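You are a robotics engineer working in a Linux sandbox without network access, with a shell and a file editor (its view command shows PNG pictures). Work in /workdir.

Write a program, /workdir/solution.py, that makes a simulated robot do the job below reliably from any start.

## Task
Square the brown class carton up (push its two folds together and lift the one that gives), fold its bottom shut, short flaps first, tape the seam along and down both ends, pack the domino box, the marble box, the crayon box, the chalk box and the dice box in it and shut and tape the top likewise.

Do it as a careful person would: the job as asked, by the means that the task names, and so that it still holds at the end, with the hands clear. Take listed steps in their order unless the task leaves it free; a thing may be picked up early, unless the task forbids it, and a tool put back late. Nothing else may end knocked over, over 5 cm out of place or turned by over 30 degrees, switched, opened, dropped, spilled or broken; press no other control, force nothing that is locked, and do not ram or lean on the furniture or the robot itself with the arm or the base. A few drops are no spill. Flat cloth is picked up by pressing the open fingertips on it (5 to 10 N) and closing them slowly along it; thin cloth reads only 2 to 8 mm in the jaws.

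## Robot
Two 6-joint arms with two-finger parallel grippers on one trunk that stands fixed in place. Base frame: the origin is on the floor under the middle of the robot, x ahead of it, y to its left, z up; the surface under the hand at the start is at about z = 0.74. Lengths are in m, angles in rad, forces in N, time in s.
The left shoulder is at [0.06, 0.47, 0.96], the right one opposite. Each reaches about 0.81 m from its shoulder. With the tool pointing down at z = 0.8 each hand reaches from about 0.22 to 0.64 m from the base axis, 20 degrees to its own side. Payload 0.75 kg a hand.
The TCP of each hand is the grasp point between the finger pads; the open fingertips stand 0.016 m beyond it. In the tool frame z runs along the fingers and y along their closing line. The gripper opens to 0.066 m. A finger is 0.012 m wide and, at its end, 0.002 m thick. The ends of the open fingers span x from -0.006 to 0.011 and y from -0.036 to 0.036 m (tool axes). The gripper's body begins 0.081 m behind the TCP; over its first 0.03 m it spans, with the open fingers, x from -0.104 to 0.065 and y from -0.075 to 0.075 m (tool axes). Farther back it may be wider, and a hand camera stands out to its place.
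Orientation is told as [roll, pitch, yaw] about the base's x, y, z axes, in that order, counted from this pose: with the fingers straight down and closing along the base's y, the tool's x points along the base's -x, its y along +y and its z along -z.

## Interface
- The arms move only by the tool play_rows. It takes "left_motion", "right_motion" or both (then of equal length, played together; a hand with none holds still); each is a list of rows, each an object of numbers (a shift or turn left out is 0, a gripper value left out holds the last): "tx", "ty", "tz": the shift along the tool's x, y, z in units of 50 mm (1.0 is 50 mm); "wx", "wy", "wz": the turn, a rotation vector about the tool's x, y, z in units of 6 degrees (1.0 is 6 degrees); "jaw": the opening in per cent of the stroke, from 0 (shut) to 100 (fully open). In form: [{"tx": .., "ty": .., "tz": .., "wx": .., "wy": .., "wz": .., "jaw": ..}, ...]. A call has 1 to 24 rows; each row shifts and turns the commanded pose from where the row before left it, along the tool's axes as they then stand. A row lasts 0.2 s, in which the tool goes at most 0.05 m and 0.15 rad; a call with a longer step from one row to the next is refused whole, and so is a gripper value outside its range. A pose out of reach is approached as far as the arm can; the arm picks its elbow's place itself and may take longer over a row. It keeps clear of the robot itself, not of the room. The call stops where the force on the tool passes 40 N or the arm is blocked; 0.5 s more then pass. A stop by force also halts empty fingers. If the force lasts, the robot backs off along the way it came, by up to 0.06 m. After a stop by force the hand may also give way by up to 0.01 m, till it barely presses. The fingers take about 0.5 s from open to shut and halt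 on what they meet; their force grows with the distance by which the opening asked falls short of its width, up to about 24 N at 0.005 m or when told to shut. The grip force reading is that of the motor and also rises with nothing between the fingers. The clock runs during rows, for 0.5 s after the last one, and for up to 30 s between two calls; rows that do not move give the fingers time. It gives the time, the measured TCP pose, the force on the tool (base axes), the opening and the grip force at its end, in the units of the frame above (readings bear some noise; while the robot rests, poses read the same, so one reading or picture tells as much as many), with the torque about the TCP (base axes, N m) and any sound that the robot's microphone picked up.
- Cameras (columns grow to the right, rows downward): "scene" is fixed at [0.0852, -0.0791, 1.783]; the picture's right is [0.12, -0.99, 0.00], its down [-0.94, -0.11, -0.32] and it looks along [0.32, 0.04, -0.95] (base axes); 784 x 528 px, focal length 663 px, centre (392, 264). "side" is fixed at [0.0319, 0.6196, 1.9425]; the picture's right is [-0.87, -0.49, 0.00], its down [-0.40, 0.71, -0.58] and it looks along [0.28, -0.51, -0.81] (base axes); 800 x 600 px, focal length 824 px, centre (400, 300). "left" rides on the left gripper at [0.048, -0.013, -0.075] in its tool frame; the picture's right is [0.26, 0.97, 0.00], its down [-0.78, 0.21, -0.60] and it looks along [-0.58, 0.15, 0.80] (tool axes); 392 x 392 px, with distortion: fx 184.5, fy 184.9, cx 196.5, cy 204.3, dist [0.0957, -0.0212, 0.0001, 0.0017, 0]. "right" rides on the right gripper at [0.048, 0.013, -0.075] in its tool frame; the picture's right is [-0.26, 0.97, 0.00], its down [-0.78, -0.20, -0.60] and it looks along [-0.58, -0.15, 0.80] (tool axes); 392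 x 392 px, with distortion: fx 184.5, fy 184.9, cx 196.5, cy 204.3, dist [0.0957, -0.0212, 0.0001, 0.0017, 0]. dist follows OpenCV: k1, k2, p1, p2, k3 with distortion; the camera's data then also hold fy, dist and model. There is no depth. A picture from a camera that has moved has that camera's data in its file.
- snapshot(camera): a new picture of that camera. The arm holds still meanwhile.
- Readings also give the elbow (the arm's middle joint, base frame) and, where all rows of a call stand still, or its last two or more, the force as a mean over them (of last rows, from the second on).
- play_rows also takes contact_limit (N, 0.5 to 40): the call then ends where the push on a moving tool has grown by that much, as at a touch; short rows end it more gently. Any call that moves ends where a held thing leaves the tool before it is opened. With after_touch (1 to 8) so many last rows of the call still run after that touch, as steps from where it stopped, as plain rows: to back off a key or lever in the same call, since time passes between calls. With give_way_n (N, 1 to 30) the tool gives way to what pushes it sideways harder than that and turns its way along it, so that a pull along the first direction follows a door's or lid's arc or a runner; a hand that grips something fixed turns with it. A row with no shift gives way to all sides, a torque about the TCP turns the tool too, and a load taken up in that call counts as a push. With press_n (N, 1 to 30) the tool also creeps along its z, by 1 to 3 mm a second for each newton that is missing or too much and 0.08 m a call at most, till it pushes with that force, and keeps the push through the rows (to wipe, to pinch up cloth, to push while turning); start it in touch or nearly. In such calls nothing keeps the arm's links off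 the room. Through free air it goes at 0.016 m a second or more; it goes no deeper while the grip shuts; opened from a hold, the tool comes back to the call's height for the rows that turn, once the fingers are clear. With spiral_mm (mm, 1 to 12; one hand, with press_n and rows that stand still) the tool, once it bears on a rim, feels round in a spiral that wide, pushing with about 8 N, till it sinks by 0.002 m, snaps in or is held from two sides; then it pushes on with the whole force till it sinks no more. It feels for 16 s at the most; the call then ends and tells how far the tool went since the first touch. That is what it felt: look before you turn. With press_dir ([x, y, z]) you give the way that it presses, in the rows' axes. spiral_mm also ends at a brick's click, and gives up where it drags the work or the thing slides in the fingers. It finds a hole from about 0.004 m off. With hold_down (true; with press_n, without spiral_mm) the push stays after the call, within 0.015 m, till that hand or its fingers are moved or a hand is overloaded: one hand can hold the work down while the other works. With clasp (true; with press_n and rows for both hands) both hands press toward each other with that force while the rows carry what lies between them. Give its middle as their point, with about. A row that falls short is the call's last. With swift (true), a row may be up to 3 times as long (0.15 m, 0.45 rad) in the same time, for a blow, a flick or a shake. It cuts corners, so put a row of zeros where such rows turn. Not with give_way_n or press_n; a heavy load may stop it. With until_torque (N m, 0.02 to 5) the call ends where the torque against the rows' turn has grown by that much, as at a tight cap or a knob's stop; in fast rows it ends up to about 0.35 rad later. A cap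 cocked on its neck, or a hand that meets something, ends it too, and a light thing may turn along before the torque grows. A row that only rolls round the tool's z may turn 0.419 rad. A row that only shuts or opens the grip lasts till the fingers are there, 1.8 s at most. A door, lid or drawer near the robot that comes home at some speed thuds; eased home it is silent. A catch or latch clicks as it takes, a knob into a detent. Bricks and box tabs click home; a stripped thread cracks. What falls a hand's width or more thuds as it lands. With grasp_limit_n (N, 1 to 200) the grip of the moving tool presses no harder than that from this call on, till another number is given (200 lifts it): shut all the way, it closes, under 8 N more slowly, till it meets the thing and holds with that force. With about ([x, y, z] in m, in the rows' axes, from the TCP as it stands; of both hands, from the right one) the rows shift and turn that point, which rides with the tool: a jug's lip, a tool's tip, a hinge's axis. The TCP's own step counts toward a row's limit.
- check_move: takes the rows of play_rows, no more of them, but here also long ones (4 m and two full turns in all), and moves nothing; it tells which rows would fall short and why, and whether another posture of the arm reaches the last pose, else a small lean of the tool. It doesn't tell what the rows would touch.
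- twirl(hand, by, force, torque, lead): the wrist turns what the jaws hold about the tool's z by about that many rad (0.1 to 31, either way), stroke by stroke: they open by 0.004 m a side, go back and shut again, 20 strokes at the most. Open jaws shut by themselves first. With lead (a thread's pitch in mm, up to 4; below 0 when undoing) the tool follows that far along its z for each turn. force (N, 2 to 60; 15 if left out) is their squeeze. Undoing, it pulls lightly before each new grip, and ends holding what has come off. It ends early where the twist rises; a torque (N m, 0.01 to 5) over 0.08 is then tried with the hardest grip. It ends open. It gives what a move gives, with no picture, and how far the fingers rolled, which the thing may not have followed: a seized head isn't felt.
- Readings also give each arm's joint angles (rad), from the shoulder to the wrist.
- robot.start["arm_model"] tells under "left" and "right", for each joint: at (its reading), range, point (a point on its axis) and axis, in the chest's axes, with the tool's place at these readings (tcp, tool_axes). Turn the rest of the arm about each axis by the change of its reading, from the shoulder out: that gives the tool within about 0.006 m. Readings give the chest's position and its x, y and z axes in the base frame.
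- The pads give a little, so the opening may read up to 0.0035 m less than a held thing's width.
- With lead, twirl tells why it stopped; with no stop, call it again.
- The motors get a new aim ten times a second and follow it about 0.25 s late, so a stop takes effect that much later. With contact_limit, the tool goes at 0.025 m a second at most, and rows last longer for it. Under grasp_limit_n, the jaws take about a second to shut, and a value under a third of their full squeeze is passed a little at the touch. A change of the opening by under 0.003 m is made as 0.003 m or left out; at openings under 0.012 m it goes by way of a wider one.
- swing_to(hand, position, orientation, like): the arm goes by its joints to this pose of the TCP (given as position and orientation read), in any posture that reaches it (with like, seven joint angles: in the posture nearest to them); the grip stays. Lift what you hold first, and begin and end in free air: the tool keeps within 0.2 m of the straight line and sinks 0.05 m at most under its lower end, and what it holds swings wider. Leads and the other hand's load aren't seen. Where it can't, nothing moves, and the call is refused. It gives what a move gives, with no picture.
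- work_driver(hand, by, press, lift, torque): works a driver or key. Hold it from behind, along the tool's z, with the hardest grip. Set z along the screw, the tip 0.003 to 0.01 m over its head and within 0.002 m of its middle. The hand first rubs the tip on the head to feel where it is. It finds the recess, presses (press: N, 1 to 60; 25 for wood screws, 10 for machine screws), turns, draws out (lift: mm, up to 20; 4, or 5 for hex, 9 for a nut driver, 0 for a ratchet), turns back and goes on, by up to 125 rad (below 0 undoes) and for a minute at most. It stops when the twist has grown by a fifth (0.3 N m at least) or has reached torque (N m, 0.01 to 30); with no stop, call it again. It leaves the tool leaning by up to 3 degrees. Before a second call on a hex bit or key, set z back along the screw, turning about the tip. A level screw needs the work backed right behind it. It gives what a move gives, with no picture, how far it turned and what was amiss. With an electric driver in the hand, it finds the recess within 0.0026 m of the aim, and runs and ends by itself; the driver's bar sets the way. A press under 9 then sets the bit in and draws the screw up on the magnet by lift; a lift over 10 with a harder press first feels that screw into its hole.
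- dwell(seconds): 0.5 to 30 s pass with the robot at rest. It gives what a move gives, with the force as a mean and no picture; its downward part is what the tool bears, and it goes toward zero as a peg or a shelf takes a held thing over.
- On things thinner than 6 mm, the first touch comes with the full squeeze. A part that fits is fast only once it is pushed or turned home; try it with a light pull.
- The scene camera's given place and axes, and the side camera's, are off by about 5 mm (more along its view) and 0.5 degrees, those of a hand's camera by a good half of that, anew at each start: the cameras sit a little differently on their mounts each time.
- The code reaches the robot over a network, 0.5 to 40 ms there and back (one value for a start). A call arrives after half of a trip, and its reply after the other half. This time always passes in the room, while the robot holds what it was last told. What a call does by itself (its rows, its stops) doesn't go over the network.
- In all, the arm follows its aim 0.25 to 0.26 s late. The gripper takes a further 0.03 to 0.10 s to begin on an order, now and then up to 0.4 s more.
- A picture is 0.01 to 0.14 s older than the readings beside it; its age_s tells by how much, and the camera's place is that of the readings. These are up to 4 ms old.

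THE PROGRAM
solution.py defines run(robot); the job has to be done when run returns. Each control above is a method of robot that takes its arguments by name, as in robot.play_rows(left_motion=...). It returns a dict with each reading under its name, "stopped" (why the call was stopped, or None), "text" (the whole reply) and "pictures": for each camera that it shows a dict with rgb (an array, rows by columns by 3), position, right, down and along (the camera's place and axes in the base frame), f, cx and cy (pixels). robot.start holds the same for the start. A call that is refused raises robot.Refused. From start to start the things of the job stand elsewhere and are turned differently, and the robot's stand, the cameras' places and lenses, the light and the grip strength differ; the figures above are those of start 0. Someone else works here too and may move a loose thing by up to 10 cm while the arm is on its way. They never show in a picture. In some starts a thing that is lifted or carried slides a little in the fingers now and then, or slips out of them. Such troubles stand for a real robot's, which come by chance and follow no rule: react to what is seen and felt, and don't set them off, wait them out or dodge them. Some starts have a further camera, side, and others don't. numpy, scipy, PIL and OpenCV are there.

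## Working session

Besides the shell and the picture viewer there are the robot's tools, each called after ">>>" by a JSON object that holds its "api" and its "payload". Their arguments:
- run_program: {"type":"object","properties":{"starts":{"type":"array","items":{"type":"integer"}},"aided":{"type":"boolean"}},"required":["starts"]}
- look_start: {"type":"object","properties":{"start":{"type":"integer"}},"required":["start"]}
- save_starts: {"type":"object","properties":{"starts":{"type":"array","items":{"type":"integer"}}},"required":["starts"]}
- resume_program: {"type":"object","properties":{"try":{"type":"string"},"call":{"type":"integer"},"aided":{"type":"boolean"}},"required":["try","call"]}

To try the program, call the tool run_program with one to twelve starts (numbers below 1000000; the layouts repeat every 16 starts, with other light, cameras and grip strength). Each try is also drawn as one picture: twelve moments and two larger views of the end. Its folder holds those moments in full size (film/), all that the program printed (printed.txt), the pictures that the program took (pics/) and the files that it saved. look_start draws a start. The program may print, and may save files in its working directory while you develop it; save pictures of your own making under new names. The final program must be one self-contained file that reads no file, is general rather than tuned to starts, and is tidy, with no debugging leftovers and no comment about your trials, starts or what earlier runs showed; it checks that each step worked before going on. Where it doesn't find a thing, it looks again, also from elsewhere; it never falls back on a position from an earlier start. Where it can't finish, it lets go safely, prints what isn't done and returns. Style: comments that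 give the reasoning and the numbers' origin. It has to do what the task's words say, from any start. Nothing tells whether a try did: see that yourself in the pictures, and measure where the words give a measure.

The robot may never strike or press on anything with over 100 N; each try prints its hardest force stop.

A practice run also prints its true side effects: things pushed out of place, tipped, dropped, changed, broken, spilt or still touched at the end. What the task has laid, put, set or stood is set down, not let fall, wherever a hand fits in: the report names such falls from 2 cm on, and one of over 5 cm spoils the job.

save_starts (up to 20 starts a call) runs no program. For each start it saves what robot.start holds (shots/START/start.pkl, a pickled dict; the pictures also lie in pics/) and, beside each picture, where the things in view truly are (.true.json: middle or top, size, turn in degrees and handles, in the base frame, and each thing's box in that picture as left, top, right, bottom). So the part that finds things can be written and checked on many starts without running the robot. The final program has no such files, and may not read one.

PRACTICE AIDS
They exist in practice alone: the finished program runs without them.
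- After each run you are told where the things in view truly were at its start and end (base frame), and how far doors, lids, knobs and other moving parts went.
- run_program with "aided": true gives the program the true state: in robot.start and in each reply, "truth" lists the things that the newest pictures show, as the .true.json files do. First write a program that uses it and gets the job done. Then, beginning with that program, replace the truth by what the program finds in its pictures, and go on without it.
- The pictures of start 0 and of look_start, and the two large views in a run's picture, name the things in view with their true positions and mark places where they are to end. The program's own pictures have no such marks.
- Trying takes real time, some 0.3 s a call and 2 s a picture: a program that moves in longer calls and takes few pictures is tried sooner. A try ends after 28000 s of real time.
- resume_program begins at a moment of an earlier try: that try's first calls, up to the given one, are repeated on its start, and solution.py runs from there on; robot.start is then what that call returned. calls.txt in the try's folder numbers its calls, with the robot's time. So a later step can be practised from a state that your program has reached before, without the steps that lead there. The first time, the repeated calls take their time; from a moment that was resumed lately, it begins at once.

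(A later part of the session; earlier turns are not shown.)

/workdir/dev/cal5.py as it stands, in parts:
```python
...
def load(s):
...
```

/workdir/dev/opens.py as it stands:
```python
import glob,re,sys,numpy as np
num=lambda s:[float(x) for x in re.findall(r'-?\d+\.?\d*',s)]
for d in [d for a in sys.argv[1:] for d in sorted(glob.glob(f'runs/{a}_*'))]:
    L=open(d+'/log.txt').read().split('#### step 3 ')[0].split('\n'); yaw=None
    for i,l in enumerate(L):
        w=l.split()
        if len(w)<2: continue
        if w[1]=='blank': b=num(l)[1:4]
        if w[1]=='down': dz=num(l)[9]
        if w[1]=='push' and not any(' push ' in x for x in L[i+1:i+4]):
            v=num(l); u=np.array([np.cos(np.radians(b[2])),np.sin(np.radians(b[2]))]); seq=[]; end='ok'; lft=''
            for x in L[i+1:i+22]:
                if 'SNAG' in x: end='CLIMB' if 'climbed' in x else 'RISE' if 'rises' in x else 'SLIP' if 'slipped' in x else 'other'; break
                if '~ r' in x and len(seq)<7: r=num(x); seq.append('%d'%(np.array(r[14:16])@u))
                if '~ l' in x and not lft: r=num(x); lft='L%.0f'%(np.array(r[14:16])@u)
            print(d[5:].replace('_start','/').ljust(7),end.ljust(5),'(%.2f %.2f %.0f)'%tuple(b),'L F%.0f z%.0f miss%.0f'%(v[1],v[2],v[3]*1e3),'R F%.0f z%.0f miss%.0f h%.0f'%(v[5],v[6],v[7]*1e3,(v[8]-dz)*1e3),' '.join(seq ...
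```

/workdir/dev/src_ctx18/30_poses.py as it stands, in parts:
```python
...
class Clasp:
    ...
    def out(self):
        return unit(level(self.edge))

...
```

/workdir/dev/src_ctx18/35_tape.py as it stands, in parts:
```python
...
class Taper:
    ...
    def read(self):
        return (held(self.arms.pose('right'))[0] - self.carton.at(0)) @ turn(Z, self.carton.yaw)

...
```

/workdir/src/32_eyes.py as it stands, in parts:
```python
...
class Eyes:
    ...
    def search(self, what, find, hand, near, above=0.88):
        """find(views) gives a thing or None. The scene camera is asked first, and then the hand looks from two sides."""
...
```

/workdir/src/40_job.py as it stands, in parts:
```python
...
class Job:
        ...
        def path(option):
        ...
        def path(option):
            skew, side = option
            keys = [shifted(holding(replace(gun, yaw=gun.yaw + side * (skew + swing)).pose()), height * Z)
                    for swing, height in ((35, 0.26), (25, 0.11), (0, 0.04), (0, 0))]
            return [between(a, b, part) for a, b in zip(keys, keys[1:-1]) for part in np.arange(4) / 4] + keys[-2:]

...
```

```bash
cd /workdir; S=runs/118_start36/shots; python3 dev/mont.py 3 520 $S/1134_scene.jpg $S/1194_scene.jpg $S/1220_scene.jpg $S/1236_scene.jpg $S/1238_right.jpg $S/1240_right.jpg;  sed -n '/^1236 lay/,/^1242 SNAG/p' runs/118_start36/log.txt | grep "~" | cut -c1-200; sed -n '/^1107 /,/^1122 SNAG/p' runs/118_start36/log.txt | cut -c1-190; cat src/35_tape.py
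```

```text
1237     ~ r t=2077.8 at [ 0.633 -0.502  0.884] miss [-1 -1 -2] rot [0 0 0] bias [0 0 0] F [-3  0  0] w 0.0661 q [-0.   0.7  1.1 -0.1  1.1  0.5]
1239     ~ r t=2079.1 at [ 0.648 -0.511  0.814] miss [0 0 0] rot [0 0 0] bias [0 0 0] F [-4  0  0] w 0.0661 q [-0.   0.8  1.1 -0.1  1.   0.5]
1241     ~ r t=2080.6 at [ 0.661 -0.515  0.767] miss [ 0 -2 -1] rot [0 0 0] bias [0 0 0] F [-4 -1  1] w 0.0661 q [-0.   1.   1.  -0.1  0.9  0.5]
1242     ~ r t=2081.9 at [ 0.662 -0.515  0.766] miss [-2 -1  0] rot [0 0 0] bias [0 0 0] F [-4  1  2] w 0.0000 q [-0.   1.   1.  -0.1  0.9  0.5]
1107     ~ r t=1871.0 at [ 0.434 -0.2    1.039] miss [-2  4  1] rot [1 0 0] bias [0 0 0] F [ 0 -1 -3] w 0.0217 q [ 0.8 -0.1  2.  -0.6  0.5  0.2]
1107    top 0.133 [ 0.133  0.007 -0.   ] [] True [-0.2 -1.1 -3.2]
1108     ~ r t=1872.3 at [ 0.432 -0.197  1.063] miss [-1  1 21] rot [ 1 -2  1] bias [0 0 0] F [ 2  1 -6] w 0.0217 q [ 0.8 -0.1  1.9 -0.5  0.7  0.1]
1108 seam 0.011 -0.003
1109     ~ r t=1874.5 at [ 0.531 -0.304  1.09 ] miss [ 1  3 10] rot [ 1 -1  0] bias [0 0 0] F [-3  0 -6] w 0.0217 q [ 0.2  0.1  1.5  0.6  1.  -0.7]
1110     ~ r t=1878.2 at [ 0.626 -0.398  0.896] miss [0 2 7] rot [1 0 0] bias [0 0 0] F [-4  0  2] w 0.0287 q [-0.2  1.1  0.9  1.2  1.6 -0.7]
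1111   !! heard: snap
1111     ~ r t=1879.1 at [ 0.616 -0.387  0.876] miss [ 2  2 22] rot [ 0 -1 -1] bias [0 0 0] F [ 6 -2 -4] w 0.0122 q [-0.2  1.   1.   1.2  1.6 -0.7]
1112     ~ r t=1880.0 at [ 0.609 -0.38   0.876] miss [ 2  5 22] rot [ 0 -1 -1] bias [0 0 0] F [ 5 -2 -5] w 0.0122 q [-0.2  1.   1.   1.3  1.6 -0.8]
1113     ~ r t=1880.9 at [ 0.603 -0.377  0.877] miss [ 1 13 20] rot [1 0 0] bias [0 0 0] F [ 4 -6 -3] w 0.0122 q [-0.2  1.   1.1  1.3  1.6 -0.8]
1114     ~ r t=1881.6 at [ 0.596 -0.374  0.878] miss [ 1 17 19] rot [1 0 0] bias [0 0 0] F [ 5 -7 -3] w 0.0122 q [-0.2  0.9  1.2  1.3  1.5 -0.8]
1115     ~ r t=1882.4 at [ 0.592 -0.371  0.877] miss [ 1 18 21] rot [1 0 0] bias [0 0 0] F [ 4 -7 -3] w 0.0122 q [-0.2  0.9  1.2  1.3  1.5 -0.8]
1116     ~ r t=1883.1 at [ 0.588 -0.365  0.877] miss [ 0 17 20] rot [1 0 0] bias [0 0 0] F [ 5 -8 -2] w 0.0122 q [-0.2  0.9  1.2  1.3  1.5 -0.9]
1117     ~ r t=1883.8 at [ 0.584 -0.361  0.878] miss [ 1 17 20] rot [1 0 0] bias [0 0 0] F [ 5 -7 -3] w 0.0122 q [-0.2  0.9  1.3  1.3  1.5 -0.9]
1117    missed [ 0.106  0.006 -0.014]
1118     ~ r t=1885.1 at [ 0.612 -0.375  0.889] miss [3 0 8] rot [ 1  2 -1] bias [0 0 0] F [-5  1 -2] w 0.0122 q [-0.2  1.   1.   1.3  1.6 -0.8]
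1120     ~ r t=1893.3 at [ 0.576 -0.347  0.993] miss [-3  3 18] rot [ 0 -2  0] bias [0 0 0] F [ 4  0 -4] w 0.0122 q [-0.   0.4  1.5  0.9  1.1 -1. ]
1121     ~ r t=1895.1 at [ 0.535 -0.301  1.078] miss [-3  0 22] rot [ 0 -3  0] bias [0 0 0] F [ 2  1 -6] w 0.0122 q [ 0.2  0.1  1.5  0.6  1.  -0.7]
1122   !! stopped in row 9 (right hand): the held thing left the tool; the commanded pose is now the measured one
1122     ~ r t=1897.7 at [ 0.598 -0.362  1.011] miss [  33  -24 -101] rot [20 18  0] bias [0 0 0] F [1 0 0] w 0.0000 q [-0.1  0.5  1.2  1.   1.3 -0.8]
1122 SNAG tape the other half of the top stopped in row 9 (right hand): the held thing left the tool; the commanded pose is now the measured one move:1261 < press_on:1283 < press_true:1305 <


# ---------------------------------------------------------------- taping
class Miss(Snag):
    """The roller is not on the face that it was sent to."""


@dataclass
class Face:
    """A face of the carton that takes tape, in the carton's (u, n, z). The tilt is one at which the roller alone
    touches it. The tape takes from about 5 N on: the soft arm has to be sent in by the squeeze for that, and then
    reads the push. Under that load it gives way across the seam by the drift, and along it by the sink."""
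    origin: np.ndarray
    along: np.ndarray
    out: np.ndarray
    tilt: float
    squeeze: float
    push: float
    drift: float
    sink: float

    def place(self, along, side, off):
        return self.origin + along * self.along + side * Y + (ROLLER_RADIUS + off) * self.out


TOP = Face(np.zeros(3), X, Z, tilt=66, squeeze=0.024, push=9, drift=0.006, sink=0)
END = Face(LENGTH / 2 * X, Z, X, tilt=158, squeeze=0.023, push=11.5, drift=-0.002, sink=0.009)
RIP_EVERY = 0.02       # the reel is heard each time that this much tape has been laid on the seam


def gun_room(carton, face, along):
    return reach('right', [holding(gun_pose(carton, face.place(along, 0, 0.03), min(face.tilt, 135)))])


class Taper:
    """Rolls tape onto the seam. The roller is 0.2 m from the fingers and so up to 0.02 m from where it is read,
    while the tape takes only within 0.013 m of the seam. So it goes by ear: the reel rips only while tape is laid.
    The roller is never steered under load, for 2 N across it turn the gun in the fingers."""

    def __init__(self, arms, carton):
        self.arms, self.carton = arms, carton
        self.top, self.handle = replace(TOP), arms.width('right')
        self.place, self.tilt = np.array([0.07, 0, 0.1]), self.top.tilt       # where the roller is sent
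        self.side = 0.011        # how far beside the seam the roller reads when it is on it
        self.level = 0.005       # and how high it reads when it is on the top
        self.ripped_at = np.inf  # where along the top the reel was last heard
        self.sag = np.zeros(3)
        arms.travel({'right': holding(gun_pose(carton, self.place, self.tilt))})
        self.move([(np.array([0.07, 0, 0.075]), self.tilt)])
        self.sag = Z * (self.place - self.read())[2]

    def read(self):
        return (held(self.arms.pose('right'))[0] - self.carton.at(0)) @ turn(Z, self.carton.yaw)

    def move(self, stations, step=0.012):
        """Send the roller on straight lines through these (place, tilt)."""
        poses = []
        for place, tilt in stations:
            for part in np.linspace(0, 1, 2 + int(abs(tilt - self.tilt) / 8))[1:]:
                spot = self.place + part * (place - self.place)
                # Near the table the reel limits the tilt. So may the arm's reach, which is at its end beyond the carton.
                most = min(self.tilt + part * (tilt - self.tilt), np.interp(self.carton.at(*spot)[2] - TABLE, (0.068, 0.1), (144, 158)))
                choice = (holding(gun_pose(self.carton, spot, most - less)) for less in range(0, 41, 2))
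                poses.append(roomiest(choice, lambda pose, floor: reach('right', [pose]), 'move the gun', 0.03 if tilt > 90 else 0.005, -np.inf))
            self.place, self.tilt = place, tilt
        self.arms.follow({'right': poses}, step=step)

    def fly(self, *stations, step=0.02):
        """Through free air by these (u, z, tilt), reckoned from the top as it was felt."""
        self.move([(np.array([u, self.side, z + self.level]) + self.sag, tilt) for u, z, tilt in stations], step)

    def rips(self):
        count, self.arms.sounds = self.arms.sounds.count('rip'), []
        if count:
            self.ripped_at = self.read()[0]
        return count

    def force(self, direction):
        return self.arms.force('right') @ turn(Z, self.carton.yaw) @ direction

    def pried(self):
        """From 7 N or so on, the gun levers the fingers apart, and would next turn in them."""
        return self.arms.width('right') > self.handle + 0.001

    def press_on(self, face, along, side, hover=0.015):
        """Returns how far beside `side` the roller has come to bear."""
        goal = face.place(along + face.sink, side - face.drift, hover) + self.level * Z
        self.move([(goal + self.sag, face.tilt)], step=0.02)
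        self.handle = self.arms.width('right')
        for done in range(14):
            if (self.read() - face.place(along, side, 0)) @ face.out < -0.024:
                break       # it has missed the face, or the gun has turned in the fingers
            error = goal - self.read()
            lack = face.squeeze - (self.read() + self.sag - self.place) @ face.out
            free, lack = lack > 0.7 * face.squeeze, min(lack, 0.002 * (face.push - self.force(face.out)))
            if lack < 0.003 or self.pried():
                beside = self.read()[1] - side
                face.drift += 0.6 * beside
                if face is self.top:
                    self.level = self.read()[2] - ROLLER_RADIUS
                return beside
            # It gets over the seam while it is still free. Along the seam it is put right only once: friction holds
            # the arm still at first, and further corrections would all come out together under the load.
            inward = min(lack, 0.014) if done > 2 or abs(error[1]) < 0.004 or not free else 0
            steer = 0.7 * free * error[1] * Y + (done == 0) * (error @ face.along) * face.along
            self.move([(self.place + steer - inward * face.out, face.tilt)])
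        raise Miss('the roller does not meet the carton')

    def press_true(self, face, along, side, hover=0.015):
        if abs(self.press_on(face, along, side, hover)) > 0.005:
            self.lift(face)
            self.press_on(face, along, side, hover)

    def lift(self, face):
        self.move([(self.place + (face.squeeze + 0.02) * face.out, face.tilt)])

    def roll(self, face, end, step):
        """Roll toward `end`. Yields where the roller is after each step, and whether it has run off an edge."""
        forth, track = np.sign(end - self.read() @ face.along) * face.along, [self.read()] * 2
        while (end * face.along - track[-1]) @ forth > 0:
            if (self.place - self.sag - track[-1]) @ forth > 0.05:
                raise Snag('the roller is caught')
            self.move([(self.place + step * forth, face.tilt)])
            track.append(self.read())
            yield track[-1] @ face.along, (track[-3] - track[-1]) @ face.out > 0.007

    def find_seam(self, near):
        """Dab the top in a row across the seam; the seam is in the middle of the dabs that take. The reel rips only
        on a new spot, so the row is staggered."""
        sides, taken = {}, []
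        for index in sorted(range(-5, 6), key=abs):
            if not taken or index - 1 in taken or index + 1 in taken:
                self.rips()
                spot = max(np.clip(near, 0.0, 0.02) + np.array([-0.008, 0.04]), key=lambda spot: abs(spot + 0.008 - self.ripped_at))
                self.press_on(self.top, spot, self.side + 0.008 * index)
                sides[index] = self.read()[1]
                if self.rips():
                    taken.append(index)
                note('   dab', spot, index, self.read(), index in taken)
                self.lift(self.top)
        if not taken:
            raise Snag('the tape does not take on the seam')
        self.side = np.mean([sides.get(end + step, sides[end]) for end, out in ((min(taken), -1), (max(taken), 1)) for step in (0, out)])

    def draw(self, start):
        """Lay tape on the top from `start` to the right edge. Where the reel falls silent the roller has left
        the seam: that is found anew, and the gap is done again."""
        for _ in range(4):
            self.press_true(self.top, start, self.side)
            self.ripped_at = start = self.read()[0]
            probe(self, 'top')
            whole = True
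            for at, off_edge in self.roll(self.top, 0.17, 0.009):
                note('   top', at, self.read(), self.arms.sounds, off_edge, self.arms.force('right'))
                if off_edge and at < LENGTH / 2 - 0.02:
                    raise Snag('the gun has turned in the fingers')
                if off_edge:
                    break
                self.rips()
                # There is more way between two rips while the gun leans into the stroke, and at the edge.
                whole = at - self.ripped_at < (2.6 if at > 0.09 or at - start < 0.05 else 1.8) * RIP_EVERY
                if not whole:
                    break
                if 0.085 < at < 0.095: probe(self, 'topend')
            self.lift(self.top)
            if whole:
                return
            start = max(start, self.ripped_at - 0.015)
            self.find_seam(start)
        raise Snag('the roller keeps leaving the seam')

    def roll_down(self, face, start, stop, side):
        """One stroke down the end; returns how often the reel was heard."""
        self.rips()
        self.press_true(face, start, side, 0.025)
        count = self.rips()
        note('   bite', face.squeeze, face.drift, self.read(), count, self.arms.force('right') @ turn(Z, self.carton.yaw), self.arms.width('right') * 10)
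        probe(self, 'bite')
        for at, _ in self.roll(face, self.level + stop, 0.006):
            count += self.rips()
            note('   end', at, self.read(), count, self.arms.force('right') @ turn(Z, self.carton.yaw), self.arms.width('right') * 10)
            if self.force(Z) > 2.5:       # on the wall, the gun's weight is read
                raise Miss('the roller rides on the edge')
            # The push falls off as the arm sinks, and is made up.
            if self.force(X) < 6 and not self.pried():
                self.place = self.place - 0.0015 * face.out
        probe(self, 'foot')
        return count

    def end(self, start, stop):
        """Tape the upper half of the right end from the edge downward; the lower half takes the other side's tape.
        A stroke that takes rips three times or so; until one does, they are tried harder and to either side."""
        heard = 0
        for aside, harder in (0, 0), (0.011, 1), (-0.008, 1), (0.003, 2):
            face, count = replace(END, squeeze=END.squeeze + 0.003 * harder, push=END.push + harder), 0
            self.fly((0.17, 0.05, 95))
            try:
                count = self.roll_down(face, start, stop, self.side + aside)
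            except Miss:
                note('   missed', self.read())
                start -= 0.006
            self.lift(face)
            self.fly((0.175, -0.015, 112), step=0.004)      # near full stretch, the shoulder lifts the gun only slowly
            heard += count
            if count >= 3 or count == 2 < heard:
                return
```

View /workdir/v/m.png

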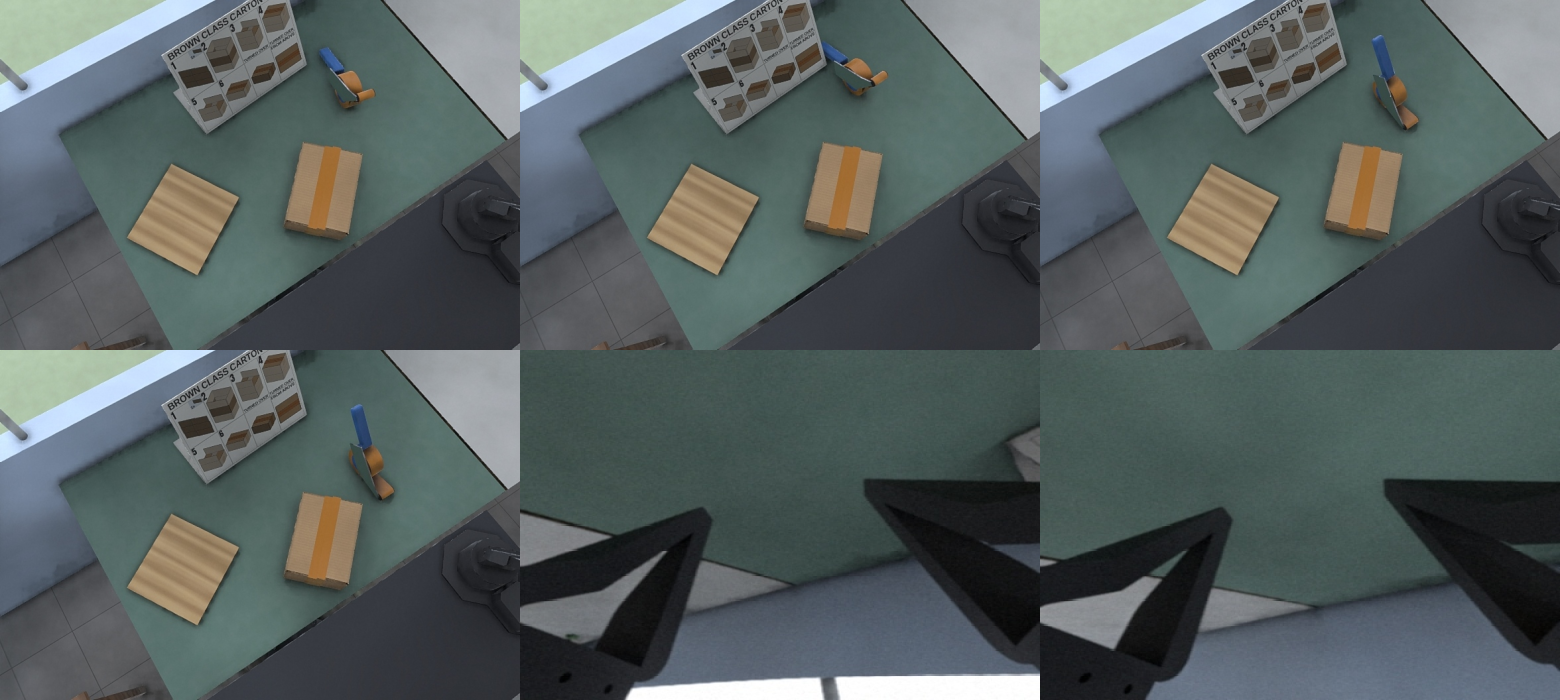

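```bash
cd /workdir; python3 - <<'E'
import glob,re
for d in sorted(glob.glob('runs/118_*'))+sorted(glob.glob('runs/115_*')):
    L=open(d+'/log.txt').read().split('\n'); out=[]
    for i,l in enumerate(L):
        w=l.split()
        if len(w)>1 and w[1]=='seam':
            c=int(w[0]); sn=[int(x.split()[0])-c for x in L[i-6:i+14] if 'snap' in x and 'heard' in x]
            ws=[float(re.search(r' w ([\d.]+)',x).group(1))*1000 for x in L[i-2:i+12] if '~ r' in x][:6]
            out.append('%d snap%s w%s'%(c,sn,'/'.join('%.0f'%v for v in ws)))
    print(d[5:],' | '.join(out))
E
sed -n '/^def tail_pose/,/^def box_grip/p' src/30_poses.py; sed -n '/^GUN_/p;/^REEL/p;/^ROLLER/p' src/*.py; grep -n "GUN_HANDLE" -B6 -A8 src/20_things.py | head -40
```

```text
118_start31 369 snap[] w22/22/22/22/22/22 | 514 snap[] w22/22/22/22/22/22 | 1016 snap[] w22/22/22/22/22/22 | 1176 snap[] w22/22/22/22/22/22
118_start32 304 snap[] w22/22/22/22/22/22 | 423 snap[] w22/22/22/22/22/22 | 957 snap[] w22/22/22/22/22/22 | 1125 snap[] w22/22/22/22/22/22
118_start33 395 snap[] w22/22/22/22/22/22 | 576 snap[] w22/22/22/22/22/22 | 713 snap[] w22/22/22/22/22/22 | 1333 snap[] w22/22/22/22/22/22 | 1502 snap[] w22/22/22/22/22/22
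118_start34 362 snap[] w22/22/22/22/22/22 | 494 snap[] w22/22/22/22/22/22 | 669 snap[] w22/22/22/22/22/22 | 1158 snap[] w22/22/22/22/22/22 | 1378 snap[] w22/22/22/22/22/22
118_start35 433 snap[] w22/22/22/22/22/22 | 578 snap[] w22/22/22/22/22/22 | 1124 snap[] w22/22/22/22/22/22 | 1293 snap[] w22/22/22/22/22/22
118_start36 315 snap[] w22/22/22/22/22/22 | 450 snap[] w22/22/22/22/22/22 | 933 snap[] w22/22/22/22/22/22 | 1108 snap[3] w22/22/29/12/12/12
118_start37 356 snap[] w22/22/22/22/22/22 | 539 snap[] w22/22/22/22/22/22 | 1096 snap[] w22/22/22/22/22/22 | 1263 snap[] w22/22/22/22/22/22
118_start38 290 snap[] w22/22/22/22/22/22 | 451 snap[] w22/22/22/22/22/22 | 951 snap[] w22/22/22/22/22/22 | 1091 snap[] w22/22/22/22/22/22
115_start19 
115_start20 302 snap[] w22/22/22/22/22/22 | 422 snap[] w22/22/22/22/22/22 | 915 snap[] w22/22/22/22/22/22 | 1077 snap[] w22/22/22/22/22/22
115_start21 
115_start24 431 snap[] w22/22/22/22/22/22 | 550 snap[] w22/22/22/22/22/22 | 1067 snap[6] w22/22/22/22/22/22 | 1218 snap[] w22/22/22/22/22/22
115_start26 378 snap[] w22/22/22/22/22/22
115_start27 462 snap[] w22/22/22/22/22/22 | 583 snap[] w22/22/22/22/22/22 | 1115 snap[] w22/22/22/22/22/22 | 1273 snap[] w22/22/22/22/22/22
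115_start29 337 snap[] w22/22/22/22/22/22 | 459 snap[] w22/22/22/22/22/22 | 934 snap[7] w22/22/22/22/22/22 | 1052 snap[] w22/22/22/22/22/22 | 1214 snap[7] w22/22/22/22/22/22
115_start30 407 snap[] w22/22/22/22/22/22 | 553 snap[8] w22/22/22/22/22/22 | 769 snap[] w22/22/22/22/22/22 | 1241 snap[] w22/22/22/22/22/22 | 1381 snap[] w22/22/22/22/22/22
def tail_pose(gun, camera, pitch, slope=0, sweep=0):
    """Fingers on the tail of the gun, which turns between them as it is lifted to this slope. With a sweep of 1 its head
    stays where it is. The hand leans by `pitch` at first, and then so that the head hangs forward."""
    along, length = way(gun.yaw), 0.297
    point = level(gun.handle) + along * (sweep * length * (1 - cos(slope)) - 0.04)
    height = TABLE + 0.026 * cos(slope) + length * sin(slope)
    return point + height * Z, frame(lean(-along, np.interp(slope, (0, 90), (pitch, 25))), camera * (gun.side or 1) * along)


def tipping(gun, camera, pitch, roll):
    """Poses in which the hand has tipped the gun from its edge by this much, and by less and less."""
    (point, axes), along = tail_pose(gun, camera, pitch), way(gun.yaw)
    foot = level(point) + TABLE * Z + 0.025 * np.sign(roll) * np.cross(along, Z)
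    return [(foot + turn(along, part) @ (point - foot), turn(along, part) @ axes) for part in np.linspace(roll, 0, 5)]


def gun_pose(carton, place, tilt):
    """The gun upright with its roller at place = (u, n, z), the handle raised by `tilt` from the left end."""
    along = carton.u * cos(tilt) - Z * sin(tilt)
    return carton.at(*place), np.column_stack([along, np.cross(-carton.n, along), -carton.n])
GUN_HANDLE, GUN_REEL = np.array([-0.235, 0.034, 0.0]), np.array([-0.106, 0.058, 0.0])
GUN_THICK, REEL_RADIUS, ROLLER_RADIUS = 0.058, 0.053, 0.013
GUN_GRIP, GUN_GRIP_AXES = GUN_HANDLE + (0.038, 0.0, -0.01), frame(lean(-X, 46), X)
163-def half_turned(carton):
164-    """The same shut carton with its ends' names swapped."""
165-    return replace(carton, yaw=carton.yaw - 180)
166-
167-
168-# The tape gun in its own axes (along the handle to the head, to the reel's side, across), from its roller's middle.
169:GUN_HANDLE, GUN_REEL = np.array([-0.235, 0.034, 0.0]), np.array([-0.106, 0.058, 0.0])
170-GUN_THICK, REEL_RADIUS, ROLLER_RADIUS = 0.058, 0.053, 0.013
171-# The hand takes the handle close behind the reel, leaning back so that its body clears the reel.
172:GUN_GRIP, GUN_GRIP_AXES = GUN_HANDLE + (0.038, 0.0, -0.01), frame(lean(-X, 46), X)
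173-
174-
175-@dataclass
176-class Gun:
177-    """The tape gun as it lies: on its side with the reel up (1), or after a fall with the reel down (-1) or on edge (0)."""
178-    handle: np.ndarray
179-    yaw: float
180-    side: int = 1
181-
182-    def pose(self):
183-        """Unless it lies on its frame, it rests on the reel and on the tail of the handle."""
184-        axes = turn(Z, self.yaw) @ turn(Y, -5 * (self.side < 1)) @ turn(X, 90 * (1 - self.side))
185:        return self.handle - 0.009 * Z * (self.side < 1) - axes @ GUN_HANDLE, axes
186-
187-    def shape(self):
188-        """The handle, and what shows of the reel: its hub, the third of that which the frame leaves free, or the tape."""
189-        reel = {1: 0.037 * CIRCLE + 0.027 * Z, -1: 0.037 * CIRCLE[1:6] - 0.027 * Z,
190-                0: np.vstack([REEL_RADIUS * CIRCLE + z * Z for z in (-0.024, 0.024)])}[self.side]
191-        roller, axes = self.pose()
192:        return [roller + part @ axes.T for part in (cuboid(GUN_HANDLE + 0.005 * X, 0, (0.13, 0.022, 0.028)), GUN_REEL + reel)]
193-
194-    def near(self, other, distance, angle):
195-        return (self.side == other.side and np.linalg.norm(self.handle - other.handle) < distance
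196-                and abs(near_angle(self.yaw - other.yaw, 0)) < angle)
197-
198-    def blocks(self):
199-        roller, axes = self.pose()
200-        top = Z * GUN_THICK / 2
```

```bash
cd /workdir; python3 - <<'E'
import glob,pickle,numpy as np,os
np.set_printoptions(precision=3,suppress=True)
for d in sorted(glob.glob('runs/1[01]*')):
    last=None
    for f in sorted(glob.glob(d+'/shots/*.pkl')):
        try: T=pickle.load(open(f,'rb'))['truth'] or []
        except Exception: continue
        for t in T:
            if t['name']=='blue tape gun' and t.get('handles') and t['centre'][2]<0.86 and t['tilt']>8:
                c,h=np.array(t['centre']),np.array(t['handles'][0])
                key=(round(t['tilt']/10),round(h[2]*100))
                if key!=last and c[2]<0.84: print(d[5:],os.path.basename(f)[:4],'centre',c,'handle',h,'yaw %.0f tilt %.0f'%(t['yaw'],t['tilt']))
                last=key
E
```

```text
101_start8 1108 centre [ 0.61  -0.369  0.829] handle [ 0.652 -0.397  0.909] yaw 144 tilt 85
101_start8 1323 centre [ 0.61  -0.37   0.828] handle [ 0.648 -0.401  0.909] yaw 139 tilt 86
105_start12 1033 centre [ 0.622 -0.374  0.828] handle [ 0.663 -0.402  0.909] yaw 144 tilt 86
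105_start15 0545 centre [ 0.344 -0.528  0.767] handle [ 0.251 -0.509  0.761] yaw -1 tilt 176
105_start9 0925 centre [ 0.608 -0.331  0.828] handle [ 0.651 -0.354  0.909] yaw 151 tilt 88
106_start15 0544 centre [ 0.344 -0.528  0.767] handle [ 0.251 -0.509  0.761] yaw -1 tilt 176
106_start15 0589 centre [ 0.39  -0.568  0.811] handle [ 0.33  -0.513  0.86 ] yaw -54 tilt 37
107_start15 0544 centre [ 0.335 -0.597  0.786] handle [ 0.262 -0.542  0.758] yaw -37 tilt 90
109_start15 0644 centre [ 0.399 -0.533  0.839] handle [ 0.332 -0.495  0.894] yaw -42 tilt 35
109_start15 0646 centre [ 0.39  -0.527  0.82 ] handle [ 0.314 -0.484  0.86 ] yaw -41 tilt 25
109_start15 0648 centre [ 0.383 -0.521  0.798] handle [ 0.302 -0.476  0.821] yaw -40 tilt 15
110_start4 0507 centre [ 0.559 -0.556  0.767] handle [ 0.629 -0.62   0.761] yaw 148 tilt 176
111_start25 1135 centre [ 0.459 -0.66   0.767] handle [ 0.367 -0.684  0.761] yaw 25 tilt 176
113_start3 0494 centre [ 0.414 -0.525  0.767] handle [ 0.504 -0.554  0.761] yaw 172 tilt 176
114_start23 0536 centre [ 0.452 -0.554  0.767] handle [ 0.536 -0.598  0.761] yaw 163 tilt 176
115_start20 0928 centre [ 0.581 -0.355  0.824] handle [ 0.646 -0.377  0.89 ] yaw 160 tilt 87
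115_start20 0947 centre [ 0.571 -0.346  0.828] handle [ 0.641 -0.349  0.893] yaw 175 tilt 81
115_start24 1088 centre [ 0.595 -0.346  0.828] handle [ 0.643 -0.39   0.897] yaw 138 tilt 91
115_start26 0562 centre [ 0.433 -0.652  0.767] handle [ 0.501 -0.718  0.761] yaw 146 tilt 176
115_start27 1143 centre [ 0.583 -0.363  0.824] handle [ 0.631 -0.41   0.891] yaw 136 tilt 90
115_start29 0956 centre [ 0.601 -0.346  0.826] handle [ 0.646 -0.387  0.899] yaw 139 tilt 93
115_start29 1067 centre [ 0.565 -0.372  0.829] handle [ 0.614 -0.422  0.894] yaw 135 tilt 89
115_start29 1240 centre [ 0.572 -0.36   0.831] handle [ 0.62  -0.407  0.899] yaw 135 tilt 89
115_start30 0442 centre [ 0.291 -0.637  0.767] handle [ 0.277 -0.543  0.761] yaw -71 tilt 176
115_start30 1257 centre [ 0.598 -0.344  0.824] handle [ 0.649 -0.386  0.892] yaw 140 tilt 90
115_start30 1397 centre [ 0.57  -0.353  0.829] handle [ 0.619 -0.402  0.895] yaw 135 tilt 89
116_start26 0561 centre [ 0.433 -0.652  0.767] handle [ 0.501 -0.718  0.761] yaw 146 tilt 176
118_start31 1030 centre [ 0.58  -0.364  0.826] handle [ 0.631 -0.4    0.897] yaw 145 tilt 91
118_start31 1191 centre [ 0.552 -0.372  0.831] handle [ 0.6   -0.421  0.898] yaw 134 tilt 89
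118_start32 0977 centre [ 0.591 -0.347  0.825] handle [ 0.643 -0.397  0.887] yaw 137 tilt 91
118_start32 0993 centre [ 0.575 -0.362  0.829] handle [ 0.626 -0.409  0.894] yaw 137 tilt 91
118_start32 1139 centre [ 0.555 -0.358  0.833] handle [ 0.607 -0.404  0.898] yaw 138 tilt 88
118_start33 1339 centre [ 0.562 -0.376  0.837] handle [ 0.618 -0.433  0.888] yaw 134 tilt 90
118_start34 0412 centre [ 0.393 -0.535  0.767] handle [ 0.477 -0.579  0.761] yaw 163 tilt 176
118_start34 1187 centre [ 0.602 -0.338  0.826] handle [ 0.65  -0.377  0.898] yaw 141 tilt 89
118_start34 1394 centre [ 0.562 -0.353  0.829] handle [ 0.613 -0.402  0.893] yaw 136 tilt 88
118_start35 1130 centre [ 0.557 -0.367  0.839] handle [ 0.611 -0.426  0.891] yaw 132 tilt 90
118_start35 1309 centre [ 0.552 -0.363  0.822] handle [ 0.606 -0.41   0.885] yaw 138 tilt 88
118_start36 0946 centre [ 0.587 -0.363  0.827] handle [ 0.639 -0.408  0.892] yaw 139 tilt 90
118_start36 1123 centre [ 0.631 -0.43   0.789] handle [ 0.723 -0.451  0.772] yaw 167 tilt 90
118_start36 1238 centre [ 0.523 -0.425  0.827] handle [ 0.572 -0.424  0.908] yaw -179 tilt 90
118_start38 0958 centre [ 0.579 -0.351  0.838] handle [ 0.637 -0.406  0.89 ] yaw 137 tilt 90
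```

```bash
cd /workdir; python3 dev/opens.py 118 | cut -c1-150; sed -n '/ down /,/^135 SNAG/p' runs/118_start35/log.txt | grep -v "~ l" | tail -22 | cut -c1-150; echo; sed -n '/ down /,/^113 /p' runs/118_start31/log.txt | grep -v "~ l" | tail -36 | cut -c1-130
```

```text
118/31  ok    (0.42 -0.06 -98) L F-6 z16 miss2 R F16 z9 miss-23 h5 12 13 12 12 9 5 4 L-6
118/31  ok    (0.43 -0.05 -97) L F-8 z8 miss7 R F15 z1 miss-24 h5 14 11 12 10 6 3 3 L-7
118/32  ok    (0.44 -0.08 -91) L F-7 z13 miss2 R F14 z4 miss-28 h6 12 11 10 11 7 4 3 L-6
118/33  ok    (0.45 -0.13 -94) L F-13 z10 miss8 R F15 z3 miss-36 h6 15 14 13 11 10 7 4 L-9
118/34  ok    (0.40 -0.17 -92) L F-8 z12 miss4 R F14 z1 miss-28 h6 14 13 12 11 8 6 4 L-8
118/35  ok    (0.46 -0.02 -112) L F-2 z8 miss3 R F13 z8 miss-13 h3 7 9 9 7 8 7 5 L-4
118/36  ok    (0.42 -0.10 -90) L F-6 z11 miss4 R F13 z5 miss-26 h5 10 8 10 9 7 4 3 L-9
118/37  ok    (0.43 -0.19 -74) L F-9 z14 miss0 R F12 z-1 miss-43 h7 12 12 11 12 9 7 5 L-12
118/38  ok    (0.43 -0.08 -87) L F-11 z14 miss1 R F12 z6 miss-29 h5 11 12 9 11 8 5 4 L-13
1309    PROBE foot read [ 0.136  0.015 -0.04 ] F [10.   2.2 -5.3] true [ 0.136 -0.01  -0.05 ] tilt 149 twist/swivel/rock [-0.6 -7.   2.2] axis [ 0.09 
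1310     ~ r t=2153.0 at [ 0.623 -0.396  0.882] miss [ 7 -3  8] rot [-1  1  0] bias [0 0 0] F [-4  1 -3] w 0.0216 q [-0.2  1.   1.   1.2  1.5 -0.8]
1312     ~ r t=2161.5 at [ 0.571 -0.35   0.987] miss [ 3  0 20] rot [-1 -2  0] bias [0 0 0] F [ 4  1 -4] w 0.0216 q [-0.   0.4  1.5  0.9  1.1 -1. ]
1313   !! heard: snap
1313     ~ r t=2165.3 at [ 0.414 -0.181  1.13 ] miss [ 4  0 15] rot [ 0 -2  1] bias [0 0 0] F [-1 -1 -6] w 0.0216 q [ 0.8 -0.1  1.7 -0.5  0.9  0.1]
1315     ~ r t=2172.1 at [ 0.411 -0.457  1.014] miss [ 6 -1  5] rot [ 0  0 -1] bias [0 0 0] F [ 0 -1 -2] w 0.0216 q [-0.4 -0.2  2.1  0.9  1.1  1.4]
1316     ~ r t=2174.7 at [ 0.424 -0.465  0.831] miss [ 3 -4  3] rot [-1  0 -1] bias [0 0 0] F [ 0 -1 -3] w 0.0216 q [-0.3  0.2  2.5  1.8  0.6  0.6]
1317     ~ r t=2175.6 at [ 0.431 -0.475  0.798] miss [ 0 -1  1] rot [0 0 0] bias [ 2 -3  2] F [ 0 -1 -2] w 0.0216 q [-0.2  0.3  2.5  2.4  0.6  0.3]
1318     ~ r t=2176.9 at [ 0.426 -0.473  0.758] miss [ 5 -3  3] rot [0 0 0] bias [ 2 -3  2] F [-2  0 -1] w 0.0216 q [-0.2  0.5  2.5  2.5  0.7  0.1]
1319     ~ r t=2177.7 at [ 0.424 -0.469  0.758] miss [ 2 -4  0] rot [-1  0  0] bias [0 0 2] F [ 2  0 -3] w 0.0216 q [-0.2  0.5  2.5  2.6  0.7  0.1]
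1320     ~ r t=2178.6 at [ 0.425 -0.468  0.759] miss [ 1 -5 -1] rot [-1  1  0] bias [0 0 2] F [0 0 1] w 0.0596 q [-0.2  0.5  2.5  2.6  0.7  0.1]
1321     ~ r t=2181.9 at [ 0.41  -0.457  1.011] miss [ 7 -1  8] rot [-2 -1  0] bias [0 0 2] F [ 1  1 -2] w 0.0596 q [-0.4 -0.2  2.1  0.9  1.1  1.5]
1326     ~ r t=2192.3 at [ 0.214 -0.621  1.107] miss [ 6  1 13] rot [-2  0  0] bias [0 0 0] F [ 0  1 -1] w 0.0655 q [-0.8 -0.4  1.8  0.   1.8 -0.8]
1327 gun 1 [ 0.394 -0.482 19.5  ] 0.868 0.899
1327 fit C(0.366,-0.156 y-47.6 c90 L90 R90 N90 F90) 0.994 0.021
1327 taped [0.61  0.613 0.61  0.607 0.602 0.608 0.609 0.615 0.62  0.632 0.644 0.649] [0.383 0.401 0.401 0.401 0.403 0.401 0.403 0.401 0.4   0.401 0.39
1328     ~ r t=2198.5 at [ 0.497 -0.303  0.915] miss [ 5 -2  1] rot [-1  0  1] bias [0 0 0] F [-3 -1  0] w 0.0655 q [ 0.4  0.4  1.4  0.   1.3 -1.9]
1329 taped [0.734 0.726 0.723] [0.373 0.394 0.397]
1330     ~ r t=2203.9 at [ 0.216 -0.621  1.109] miss [ 4  1 11] rot [-2  0  0] bias [0 0 0] F [ 0 -1  1] w 0.0655 q [-0.8 -0.4  1.8  0.   1.8 -0.8]
1330 #### step 16 put the tape gun back t=2204
1331 gun 1 [ 0.395 -0.482 19.5  ] 0.872 0.902
1331 #### end 17

1185     ~ r t=1997.1 at [ 0.604 -0.393  0.879] miss [-1 11  7] rot [0 0 1] bias [0 0 0] F [ 5 -3 -4] w 0.0220 q [-0.2  1.   1.1  
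1185    end -0.010 [ 0.134  0.014 -0.01 ] 1 [ 5.529  1.327 -4.1  ] 0.220
1186   !! heard: rip
1186     ~ r t=1997.8 at [ 0.604 -0.393  0.876] miss [-2 13  7] rot [0 1 1] bias [0 0 0] F [ 4 -4 -4] w 0.0220 q [-0.2  1.   1.1  
1186    end -0.016 [ 0.135  0.015 -0.016] 2 [ 6.209  0.44  -4.4  ] 0.220
1187     ~ r t=1998.5 at [ 0.602 -0.392  0.871] miss [-2 13 15] rot [-1  0  1] bias [0 0 0] F [ 8 -4 -5] w 0.0220 q [-0.2  0.9  1.
1187    end -0.028 [ 0.135  0.015 -0.028] 2 [ 8.279  3.017 -4.9  ] 0.220
1188     ~ r t=1999.2 at [ 0.599 -0.389  0.874] miss [-1 13 15] rot [0 0 1] bias [0 0 0] F [ 7 -5 -5] w 0.0220 q [-0.2  0.9  1.2  
1188    end -0.034 [ 0.134  0.014 -0.034] 2 [ 8.401  1.961 -4.9  ] 0.220
1189   !! heard: rip
1189     ~ r t=1999.9 at [ 0.597 -0.387  0.877] miss [-1 13 15] rot [0 0 1] bias [0 0 0] F [ 8 -4 -5] w 0.0220 q [-0.2  0.9  1.2  
1189    end -0.040 [ 0.134  0.013 -0.04 ] 3 [ 8.77   3.111 -5.   ] 0.220
1190     ~ r t=2000.7 at [ 0.595 -0.384  0.878] miss [-1 13 16] rot [-1  0  1] bias [0 0 0] F [ 8 -5 -6] w 0.0220 q [-0.2  0.8  1.
1190    end -0.047 [ 0.134  0.013 -0.047] 3 [ 9.168  2.21  -5.5  ] 0.220
1191    PROBE foot read [ 0.134  0.013 -0.047] F [ 9.2  2.2 -5.5] true [ 0.136 -0.001 -0.048] tilt 146 twist/swivel/rock [ 0.2 -2.
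1192     ~ r t=2002.0 at [ 0.62  -0.398  0.89 ] miss [ 3 -5  4] rot [ 0  1 -1] bias [0 0 0] F [-4  0 -3] w 0.0220 q [-0.2  0.9  1.
1194     ~ r t=2010.0 at [ 0.57  -0.356  0.984] miss [ 0 -1 15] rot [ 0 -2 -1] bias [0 0 0] F [ 4  0 -5] w 0.0220 q [-0.   0.4  1.
1195   !! heard: snap
1195     ~ r t=2013.8 at [ 0.414 -0.186  1.126] miss [ 2  0 12] rot [ 0 -2  0] bias [0 0 0] F [ 0 -1 -6] w 0.0220 q [ 0.8 -0.1  1.
1196     ~ r t=2018.0 at [ 0.372 -0.51   1.012] miss [ 0 -3  7] rot [-1 -1  0] bias [0 0 0] F [ 2  1 -4] w 0.0220 q [ 0.3 -0.4  2.
1197     ~ r t=2020.5 at [ 0.38  -0.496  0.833] miss [-1 -5  1] rot [-1  0  0] bias [0 0 0] F [ 1  1 -3] w 0.0220 q [ 0.1  0.1  2.
1198     ~ r t=2021.4 at [ 0.383 -0.493  0.801] miss [ 0 -1 -2] rot [0 0 0] bias [-1 -4  1] F [ 0  1 -2] w 0.0220 q [ 0.   0.2  2.
1199     ~ r t=2022.7 at [ 0.382 -0.492  0.762] miss [ 1 -1 -1] rot [ 0  0 -1] bias [-1 -4  1] F [-1  1  0] w 0.0220 q [ 0.   0.5 
1200     ~ r t=2023.4 at [ 0.382 -0.491  0.761] miss [ 0 -1  1] rot [0 0 0] bias [0 0 1] F [ 0 -1 -1] w 0.0220 q [ 0.   0.5  2.7 -
1201     ~ r t=2024.3 at [ 0.382 -0.489  0.761] miss [ 0 -3  1] rot [-1  0  0] bias [0 0 1] F [-1  0  0] w 0.0598 q [ 0.   0.5  2.
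1202     ~ r t=2027.7 at [ 0.369 -0.514  1.012] miss [3 0 7] rot [-1  0  0] bias [0 0 1] F [ 1  0 -2] w 0.0598 q [ 0.3 -0.4  2.3 -
1207     ~ r t=2038.3 at [ 0.219 -0.622  1.111] miss [1 2 9] rot [-2  0 -1] bias [0 0 0] F [-1  1 -2] w 0.0659 q [-0.8 -0.4  1.8  
1208 gun 1 [ 0.341 -0.484 -9.75 ] 0.893 0.867
1208 fit C(0.366,-0.161 y-47.6 c90 L90 R90 N90 F90) 0.997 0.012
1208 taped [0.595 0.601 0.6   0.597 0.609 0.611 0.626 0.635 0.646 0.658 0.662 0.657] [0.391 0.393 0.399 0.395 0.4   0.396 0.396 0.
1210     ~ r t=2045.2 at [ 0.498 -0.309  0.916] miss [ 4 -1  0] rot [0 0 0] bias [0 0 0] F [-3 -1  0] w 0.0659 q [ 0.3  0.4  1.4  
1211 taped [0.712 0.705 0.7  ] [0.364 0.378 0.378]
1213     ~ r t=2051.4 at [ 0.22  -0.623  1.117] miss [0 3 3] rot [-1  0 -1] bias [0 0 0] F [ 1 -1  1] w 0.0659 q [-0.8 -0.4  1.8  
1213 #### step 16 put the tape gun back t=2051
1214 gun 1 [ 0.341 -0.484 -9.375] 0.896 0.875
1214 #### end 17
```

```bash
cd /workdir; cat > dev/r.py <<'E'
# r.py RUN FROM TO [l|r|-] : the log between these calls, in short
import sys,re,glob
a=sys.argv; keep=a[4] if len(a)>4 else 'lr'
for l in open(sorted(glob.glob(f'/workdir/runs/{a[1]}*'))[-1]+'/log.txt'):
    w=l.split()
    if not w or not w[0].isdigit() or not int(a[2])<=int(w[0])<=int(a[3]): continue
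    if w[1]=='~':
        if w[2] not in keep: continue
        l=re.sub(r't=\S+ |rot \[.*?\] ','',l); l=l if len(a)>5 else l.split(' q [')[0]
    print(re.sub(r'\s+',' ',l).replace('[ ','[')[:170])
E
python3 dev/r.py 118_start35 118 137 r; python3 dev/r.py 118_start31 84 113 r
```

```text
118 ~ r at [0.356 -0.285 0.767] miss [-1 1 -1] bias [0 -3 -1] F [-2 -1 1] w 0.0659
118 push (-1.359 4.800 0.001 0.758) (1.596 1.200 -0.001 0.767) 
119 ~ r at [0.358 -0.279 0.767] miss [0 2 -1] bias [-1 -3 -2] F [-2 -1 1] w 0.0659
119 push (-0.837 6.300 0.001 0.758) (1.689 0.700 -0.001 0.767) 
120 ~ r at [0.359 -0.279 0.766] miss [2 8 0] bias [-1 -3 -2] F [-4 -8 7] w 0.0659
120 push (-1.191 9.200 0.001 0.758) (9.284 7.400 -0.008 0.766) 
121 ~ r at [0.361 -0.277 0.764] miss [2 13 2] bias [-3 -2 -2] F [-7 -11 8] w 0.0659
121 push (-1.595 7.900 0.003 0.758) (13.071 8.400 -0.013 0.764) 
122 ~ r at [0.358 -0.275 0.766] miss [8 11 12] bias [-3 -2 -2] F [-2 -7 -3] w 0.0659
123 ~ r at [0.361 -0.275 0.787] miss [6 12 6] bias [0 -2 6] F [-3 -9 -3] w 0.0659
124 ~ r at [0.363 -0.273 0.804] miss [5 14 2] bias [0 -2 10] F [-2 -9 -2] w 0.0659
125 ~ r at [0.366 -0.269 0.822] miss [4 14 -2] bias [0 -1 14] F [-4 -7 -1] w 0.0659
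126 ~ r at [0.368 -0.261 0.837] miss [3 10 -4] bias [0 0 15] F [-4 -8 0] w 0.0659
127 ~ r at [0.372 -0.255 0.851] miss [2 10 -6] bias [-1 0 15] F [-3 -7 0] w 0.0659
128 ~ r at [0.372 -0.243 0.863] miss [5 5 -6] bias [-2 1 15] F [-3 -5 -1] w 0.0659
129 ~ r at [0.378 -0.238 0.874] miss [1 9 -6] bias [-1 0 15] F [-2 -6 1] w 0.0659
130 ~ r at [0.383 -0.23 0.888] miss [0 9 -9] bias [-2 1 15] F [-3 -7 4] w 0.0659
131 ~ r at [0.387 -0.221 0.899] miss [0 10 -12] bias [-4 1 15] F [-4 -7 7] w 0.0659
132 ~ r at [0.39 -0.206 0.915] miss [1 5 -19] bias [-6 2 15] F [-4 -7 8] w 0.0659
133 ~ r at [0.393 -0.198 0.922] miss [3 8 -18] bias [-7 -1 12] F [-4 -8 8] w 0.0659
134 ~ r at [0.396 -0.193 0.924] miss [4 14 -13] bias [-8 -2 12] F [-8 -12 5] w 0.0659
135 !! stopped in row 5 (right hand): the force on the tool passed its limit at 53 N (the readings are from after the stop); the commanded pose is now the measured one 
135 ~ r at [0.392 -0.204 0.92 ] miss [-33 -77 -140] bias [0 0 0] F [-3 -3 -1] w 0.0659
135 SNAG square the carton up stopped in row 5 (right hand): the force on the tool passed its limit at 53 N (the readings are from after the stop); the commanded pose is 
136 == snag t=226 B(0.453,-0.018 y-110.8 c79) l miss [0 0 0] F [1 0 -1] w 0.0000 r miss [0 0 0] F [-3 -3 -1] w 0.0659 
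137 ~ r at [0.394 -0.203 0.92 ] miss [-1 -1 0] bias [0 0 0] F [-2 -4 0] w 0.0659
84 ~ r at [0.394 -0.336 0.805] miss [2 22 -1] bias [-1 -2 11] F [-2 -12 0] w 0.0659
85 ~ r at [0.394 -0.33 0.821] miss [2 21 -4] bias [-1 -1 14] F [-3 -12 0] w 0.0659
86 ~ r at [0.394 -0.324 0.836] miss [3 16 -6] bias [-2 0 16] F [-1 -9 1] w 0.0659
87 ~ r at [0.394 -0.316 0.851] miss [3 11 -7] bias [-1 0 16] F [-1 -5 -1] w 0.0659
88 ~ r at [0.395 -0.308 0.864] miss [2 9 -7] bias [0 0 16] F [-1 -4 0] w 0.0659
89 ~ r at [0.4 -0.302 0.876] miss [-1 11 -8] bias [0 -1 16] F [0 -6 1] w 0.0659
90 ~ r at [0.401 -0.294 0.889] miss [-1 13 -11] bias [-1 0 16] F [-2 -7 2] w 0.0659
91 ~ r at [0.403 -0.285 0.901] miss [-1 14 -13] bias [-3 1 17] F [-2 -7 6] w 0.0659
92 ~ r at [0.403 -0.269 0.913] miss [0 9 -17] bias [-4 2 17] F [-2 -7 8] w 0.0659
93 ~ r at [0.403 -0.261 0.92 ] miss [1 12 -16] bias [-5 1 17] F [-4 -8 2] w 0.0659
94 ~ r at [0.406 -0.251 0.924] miss [0 15 -14] bias [-5 2 17] F [-5 -11 1] w 0.0659
95 ~ r at [0.405 -0.227 0.932] miss [3 3 -16] bias [-6 7 19] F [-3 -6 0] w 0.0659
96 ~ r at [0.407 -0.214 0.937] miss [3 4 -17] bias [-4 5 19] F [-3 -5 -1] w 0.0659
97 ~ r at [0.408 -0.194 0.94 ] miss [4 -2 -17] bias [-3 5 19] F [-2 -1 0] w 0.0659
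98 ~ r at [0.412 -0.182 0.944] miss [2 -1 -19] bias [-1 2 18] F [-2 -2 -1] w 0.0659
99 ~ r at [0.415 -0.17 0.945] miss [0 1 -20] bias [0 1 18] F [-2 -2 -1] w 0.0659
100 ~ r at [0.416 -0.156 0.945] miss [1 1 -20] bias [0 1 18] F [-3 -2 0] w 0.0659
101 ~ r at [0.418 -0.14 0.942] miss [1 -1 -18] bias [1 3 18] F [-2 -2 -1] w 0.0659
103 ~ r at [0.418 -0.164 0.923] miss [-3 -5 -10] bias [2 4 18] F [4 2 -1] w 0.0659
104 ~ r at [0.412 -0.197 0.923] miss [-1 -5 -12] bias [2 4 18] F [3 1 -1] w 0.0659
105 ~ r at [0.408 -0.231 0.915] miss [-2 -5 -12] bias [2 4 18] F [3 1 -1] w 0.0659
106 ~ r at [0.404 -0.261 0.903] miss [-2 -6 -13] bias [2 4 18] F [3 2 -1] w 0.0659
107 ~ r at [0.4 -0.289 0.886] miss [-1 -6 -13] bias [2 4 18] F [2 1 0] w 0.0659
108 ~ r at [0.398 -0.313 0.871] miss [-3 -8 -20] bias [2 4 18] F [1 0 2] w 0.0659
109 ~ r at [0.396 -0.334 0.85 ] miss [-4 -7 -23] bias [2 4 18] F [1 0 2] w 0.0659
110 ~ r at [0.387 -0.361 0.934] miss [1 -6 -10] bias [2 4 18] F [0 -1 -2] w 0.0659
111 ~ r at [0.219 -0.62 1.112] miss [1 0 8] bias [0 0 0] F [1 0 -1] w 0.0659
112 fit B(0.411,-0.092 y-98.0 c33) 0.984 0.005 
112 SNAG square the carton up the carton has not opened square:1614 
113 == snag t=203 B(0.407,-0.096 y-99.0 c33) 
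```

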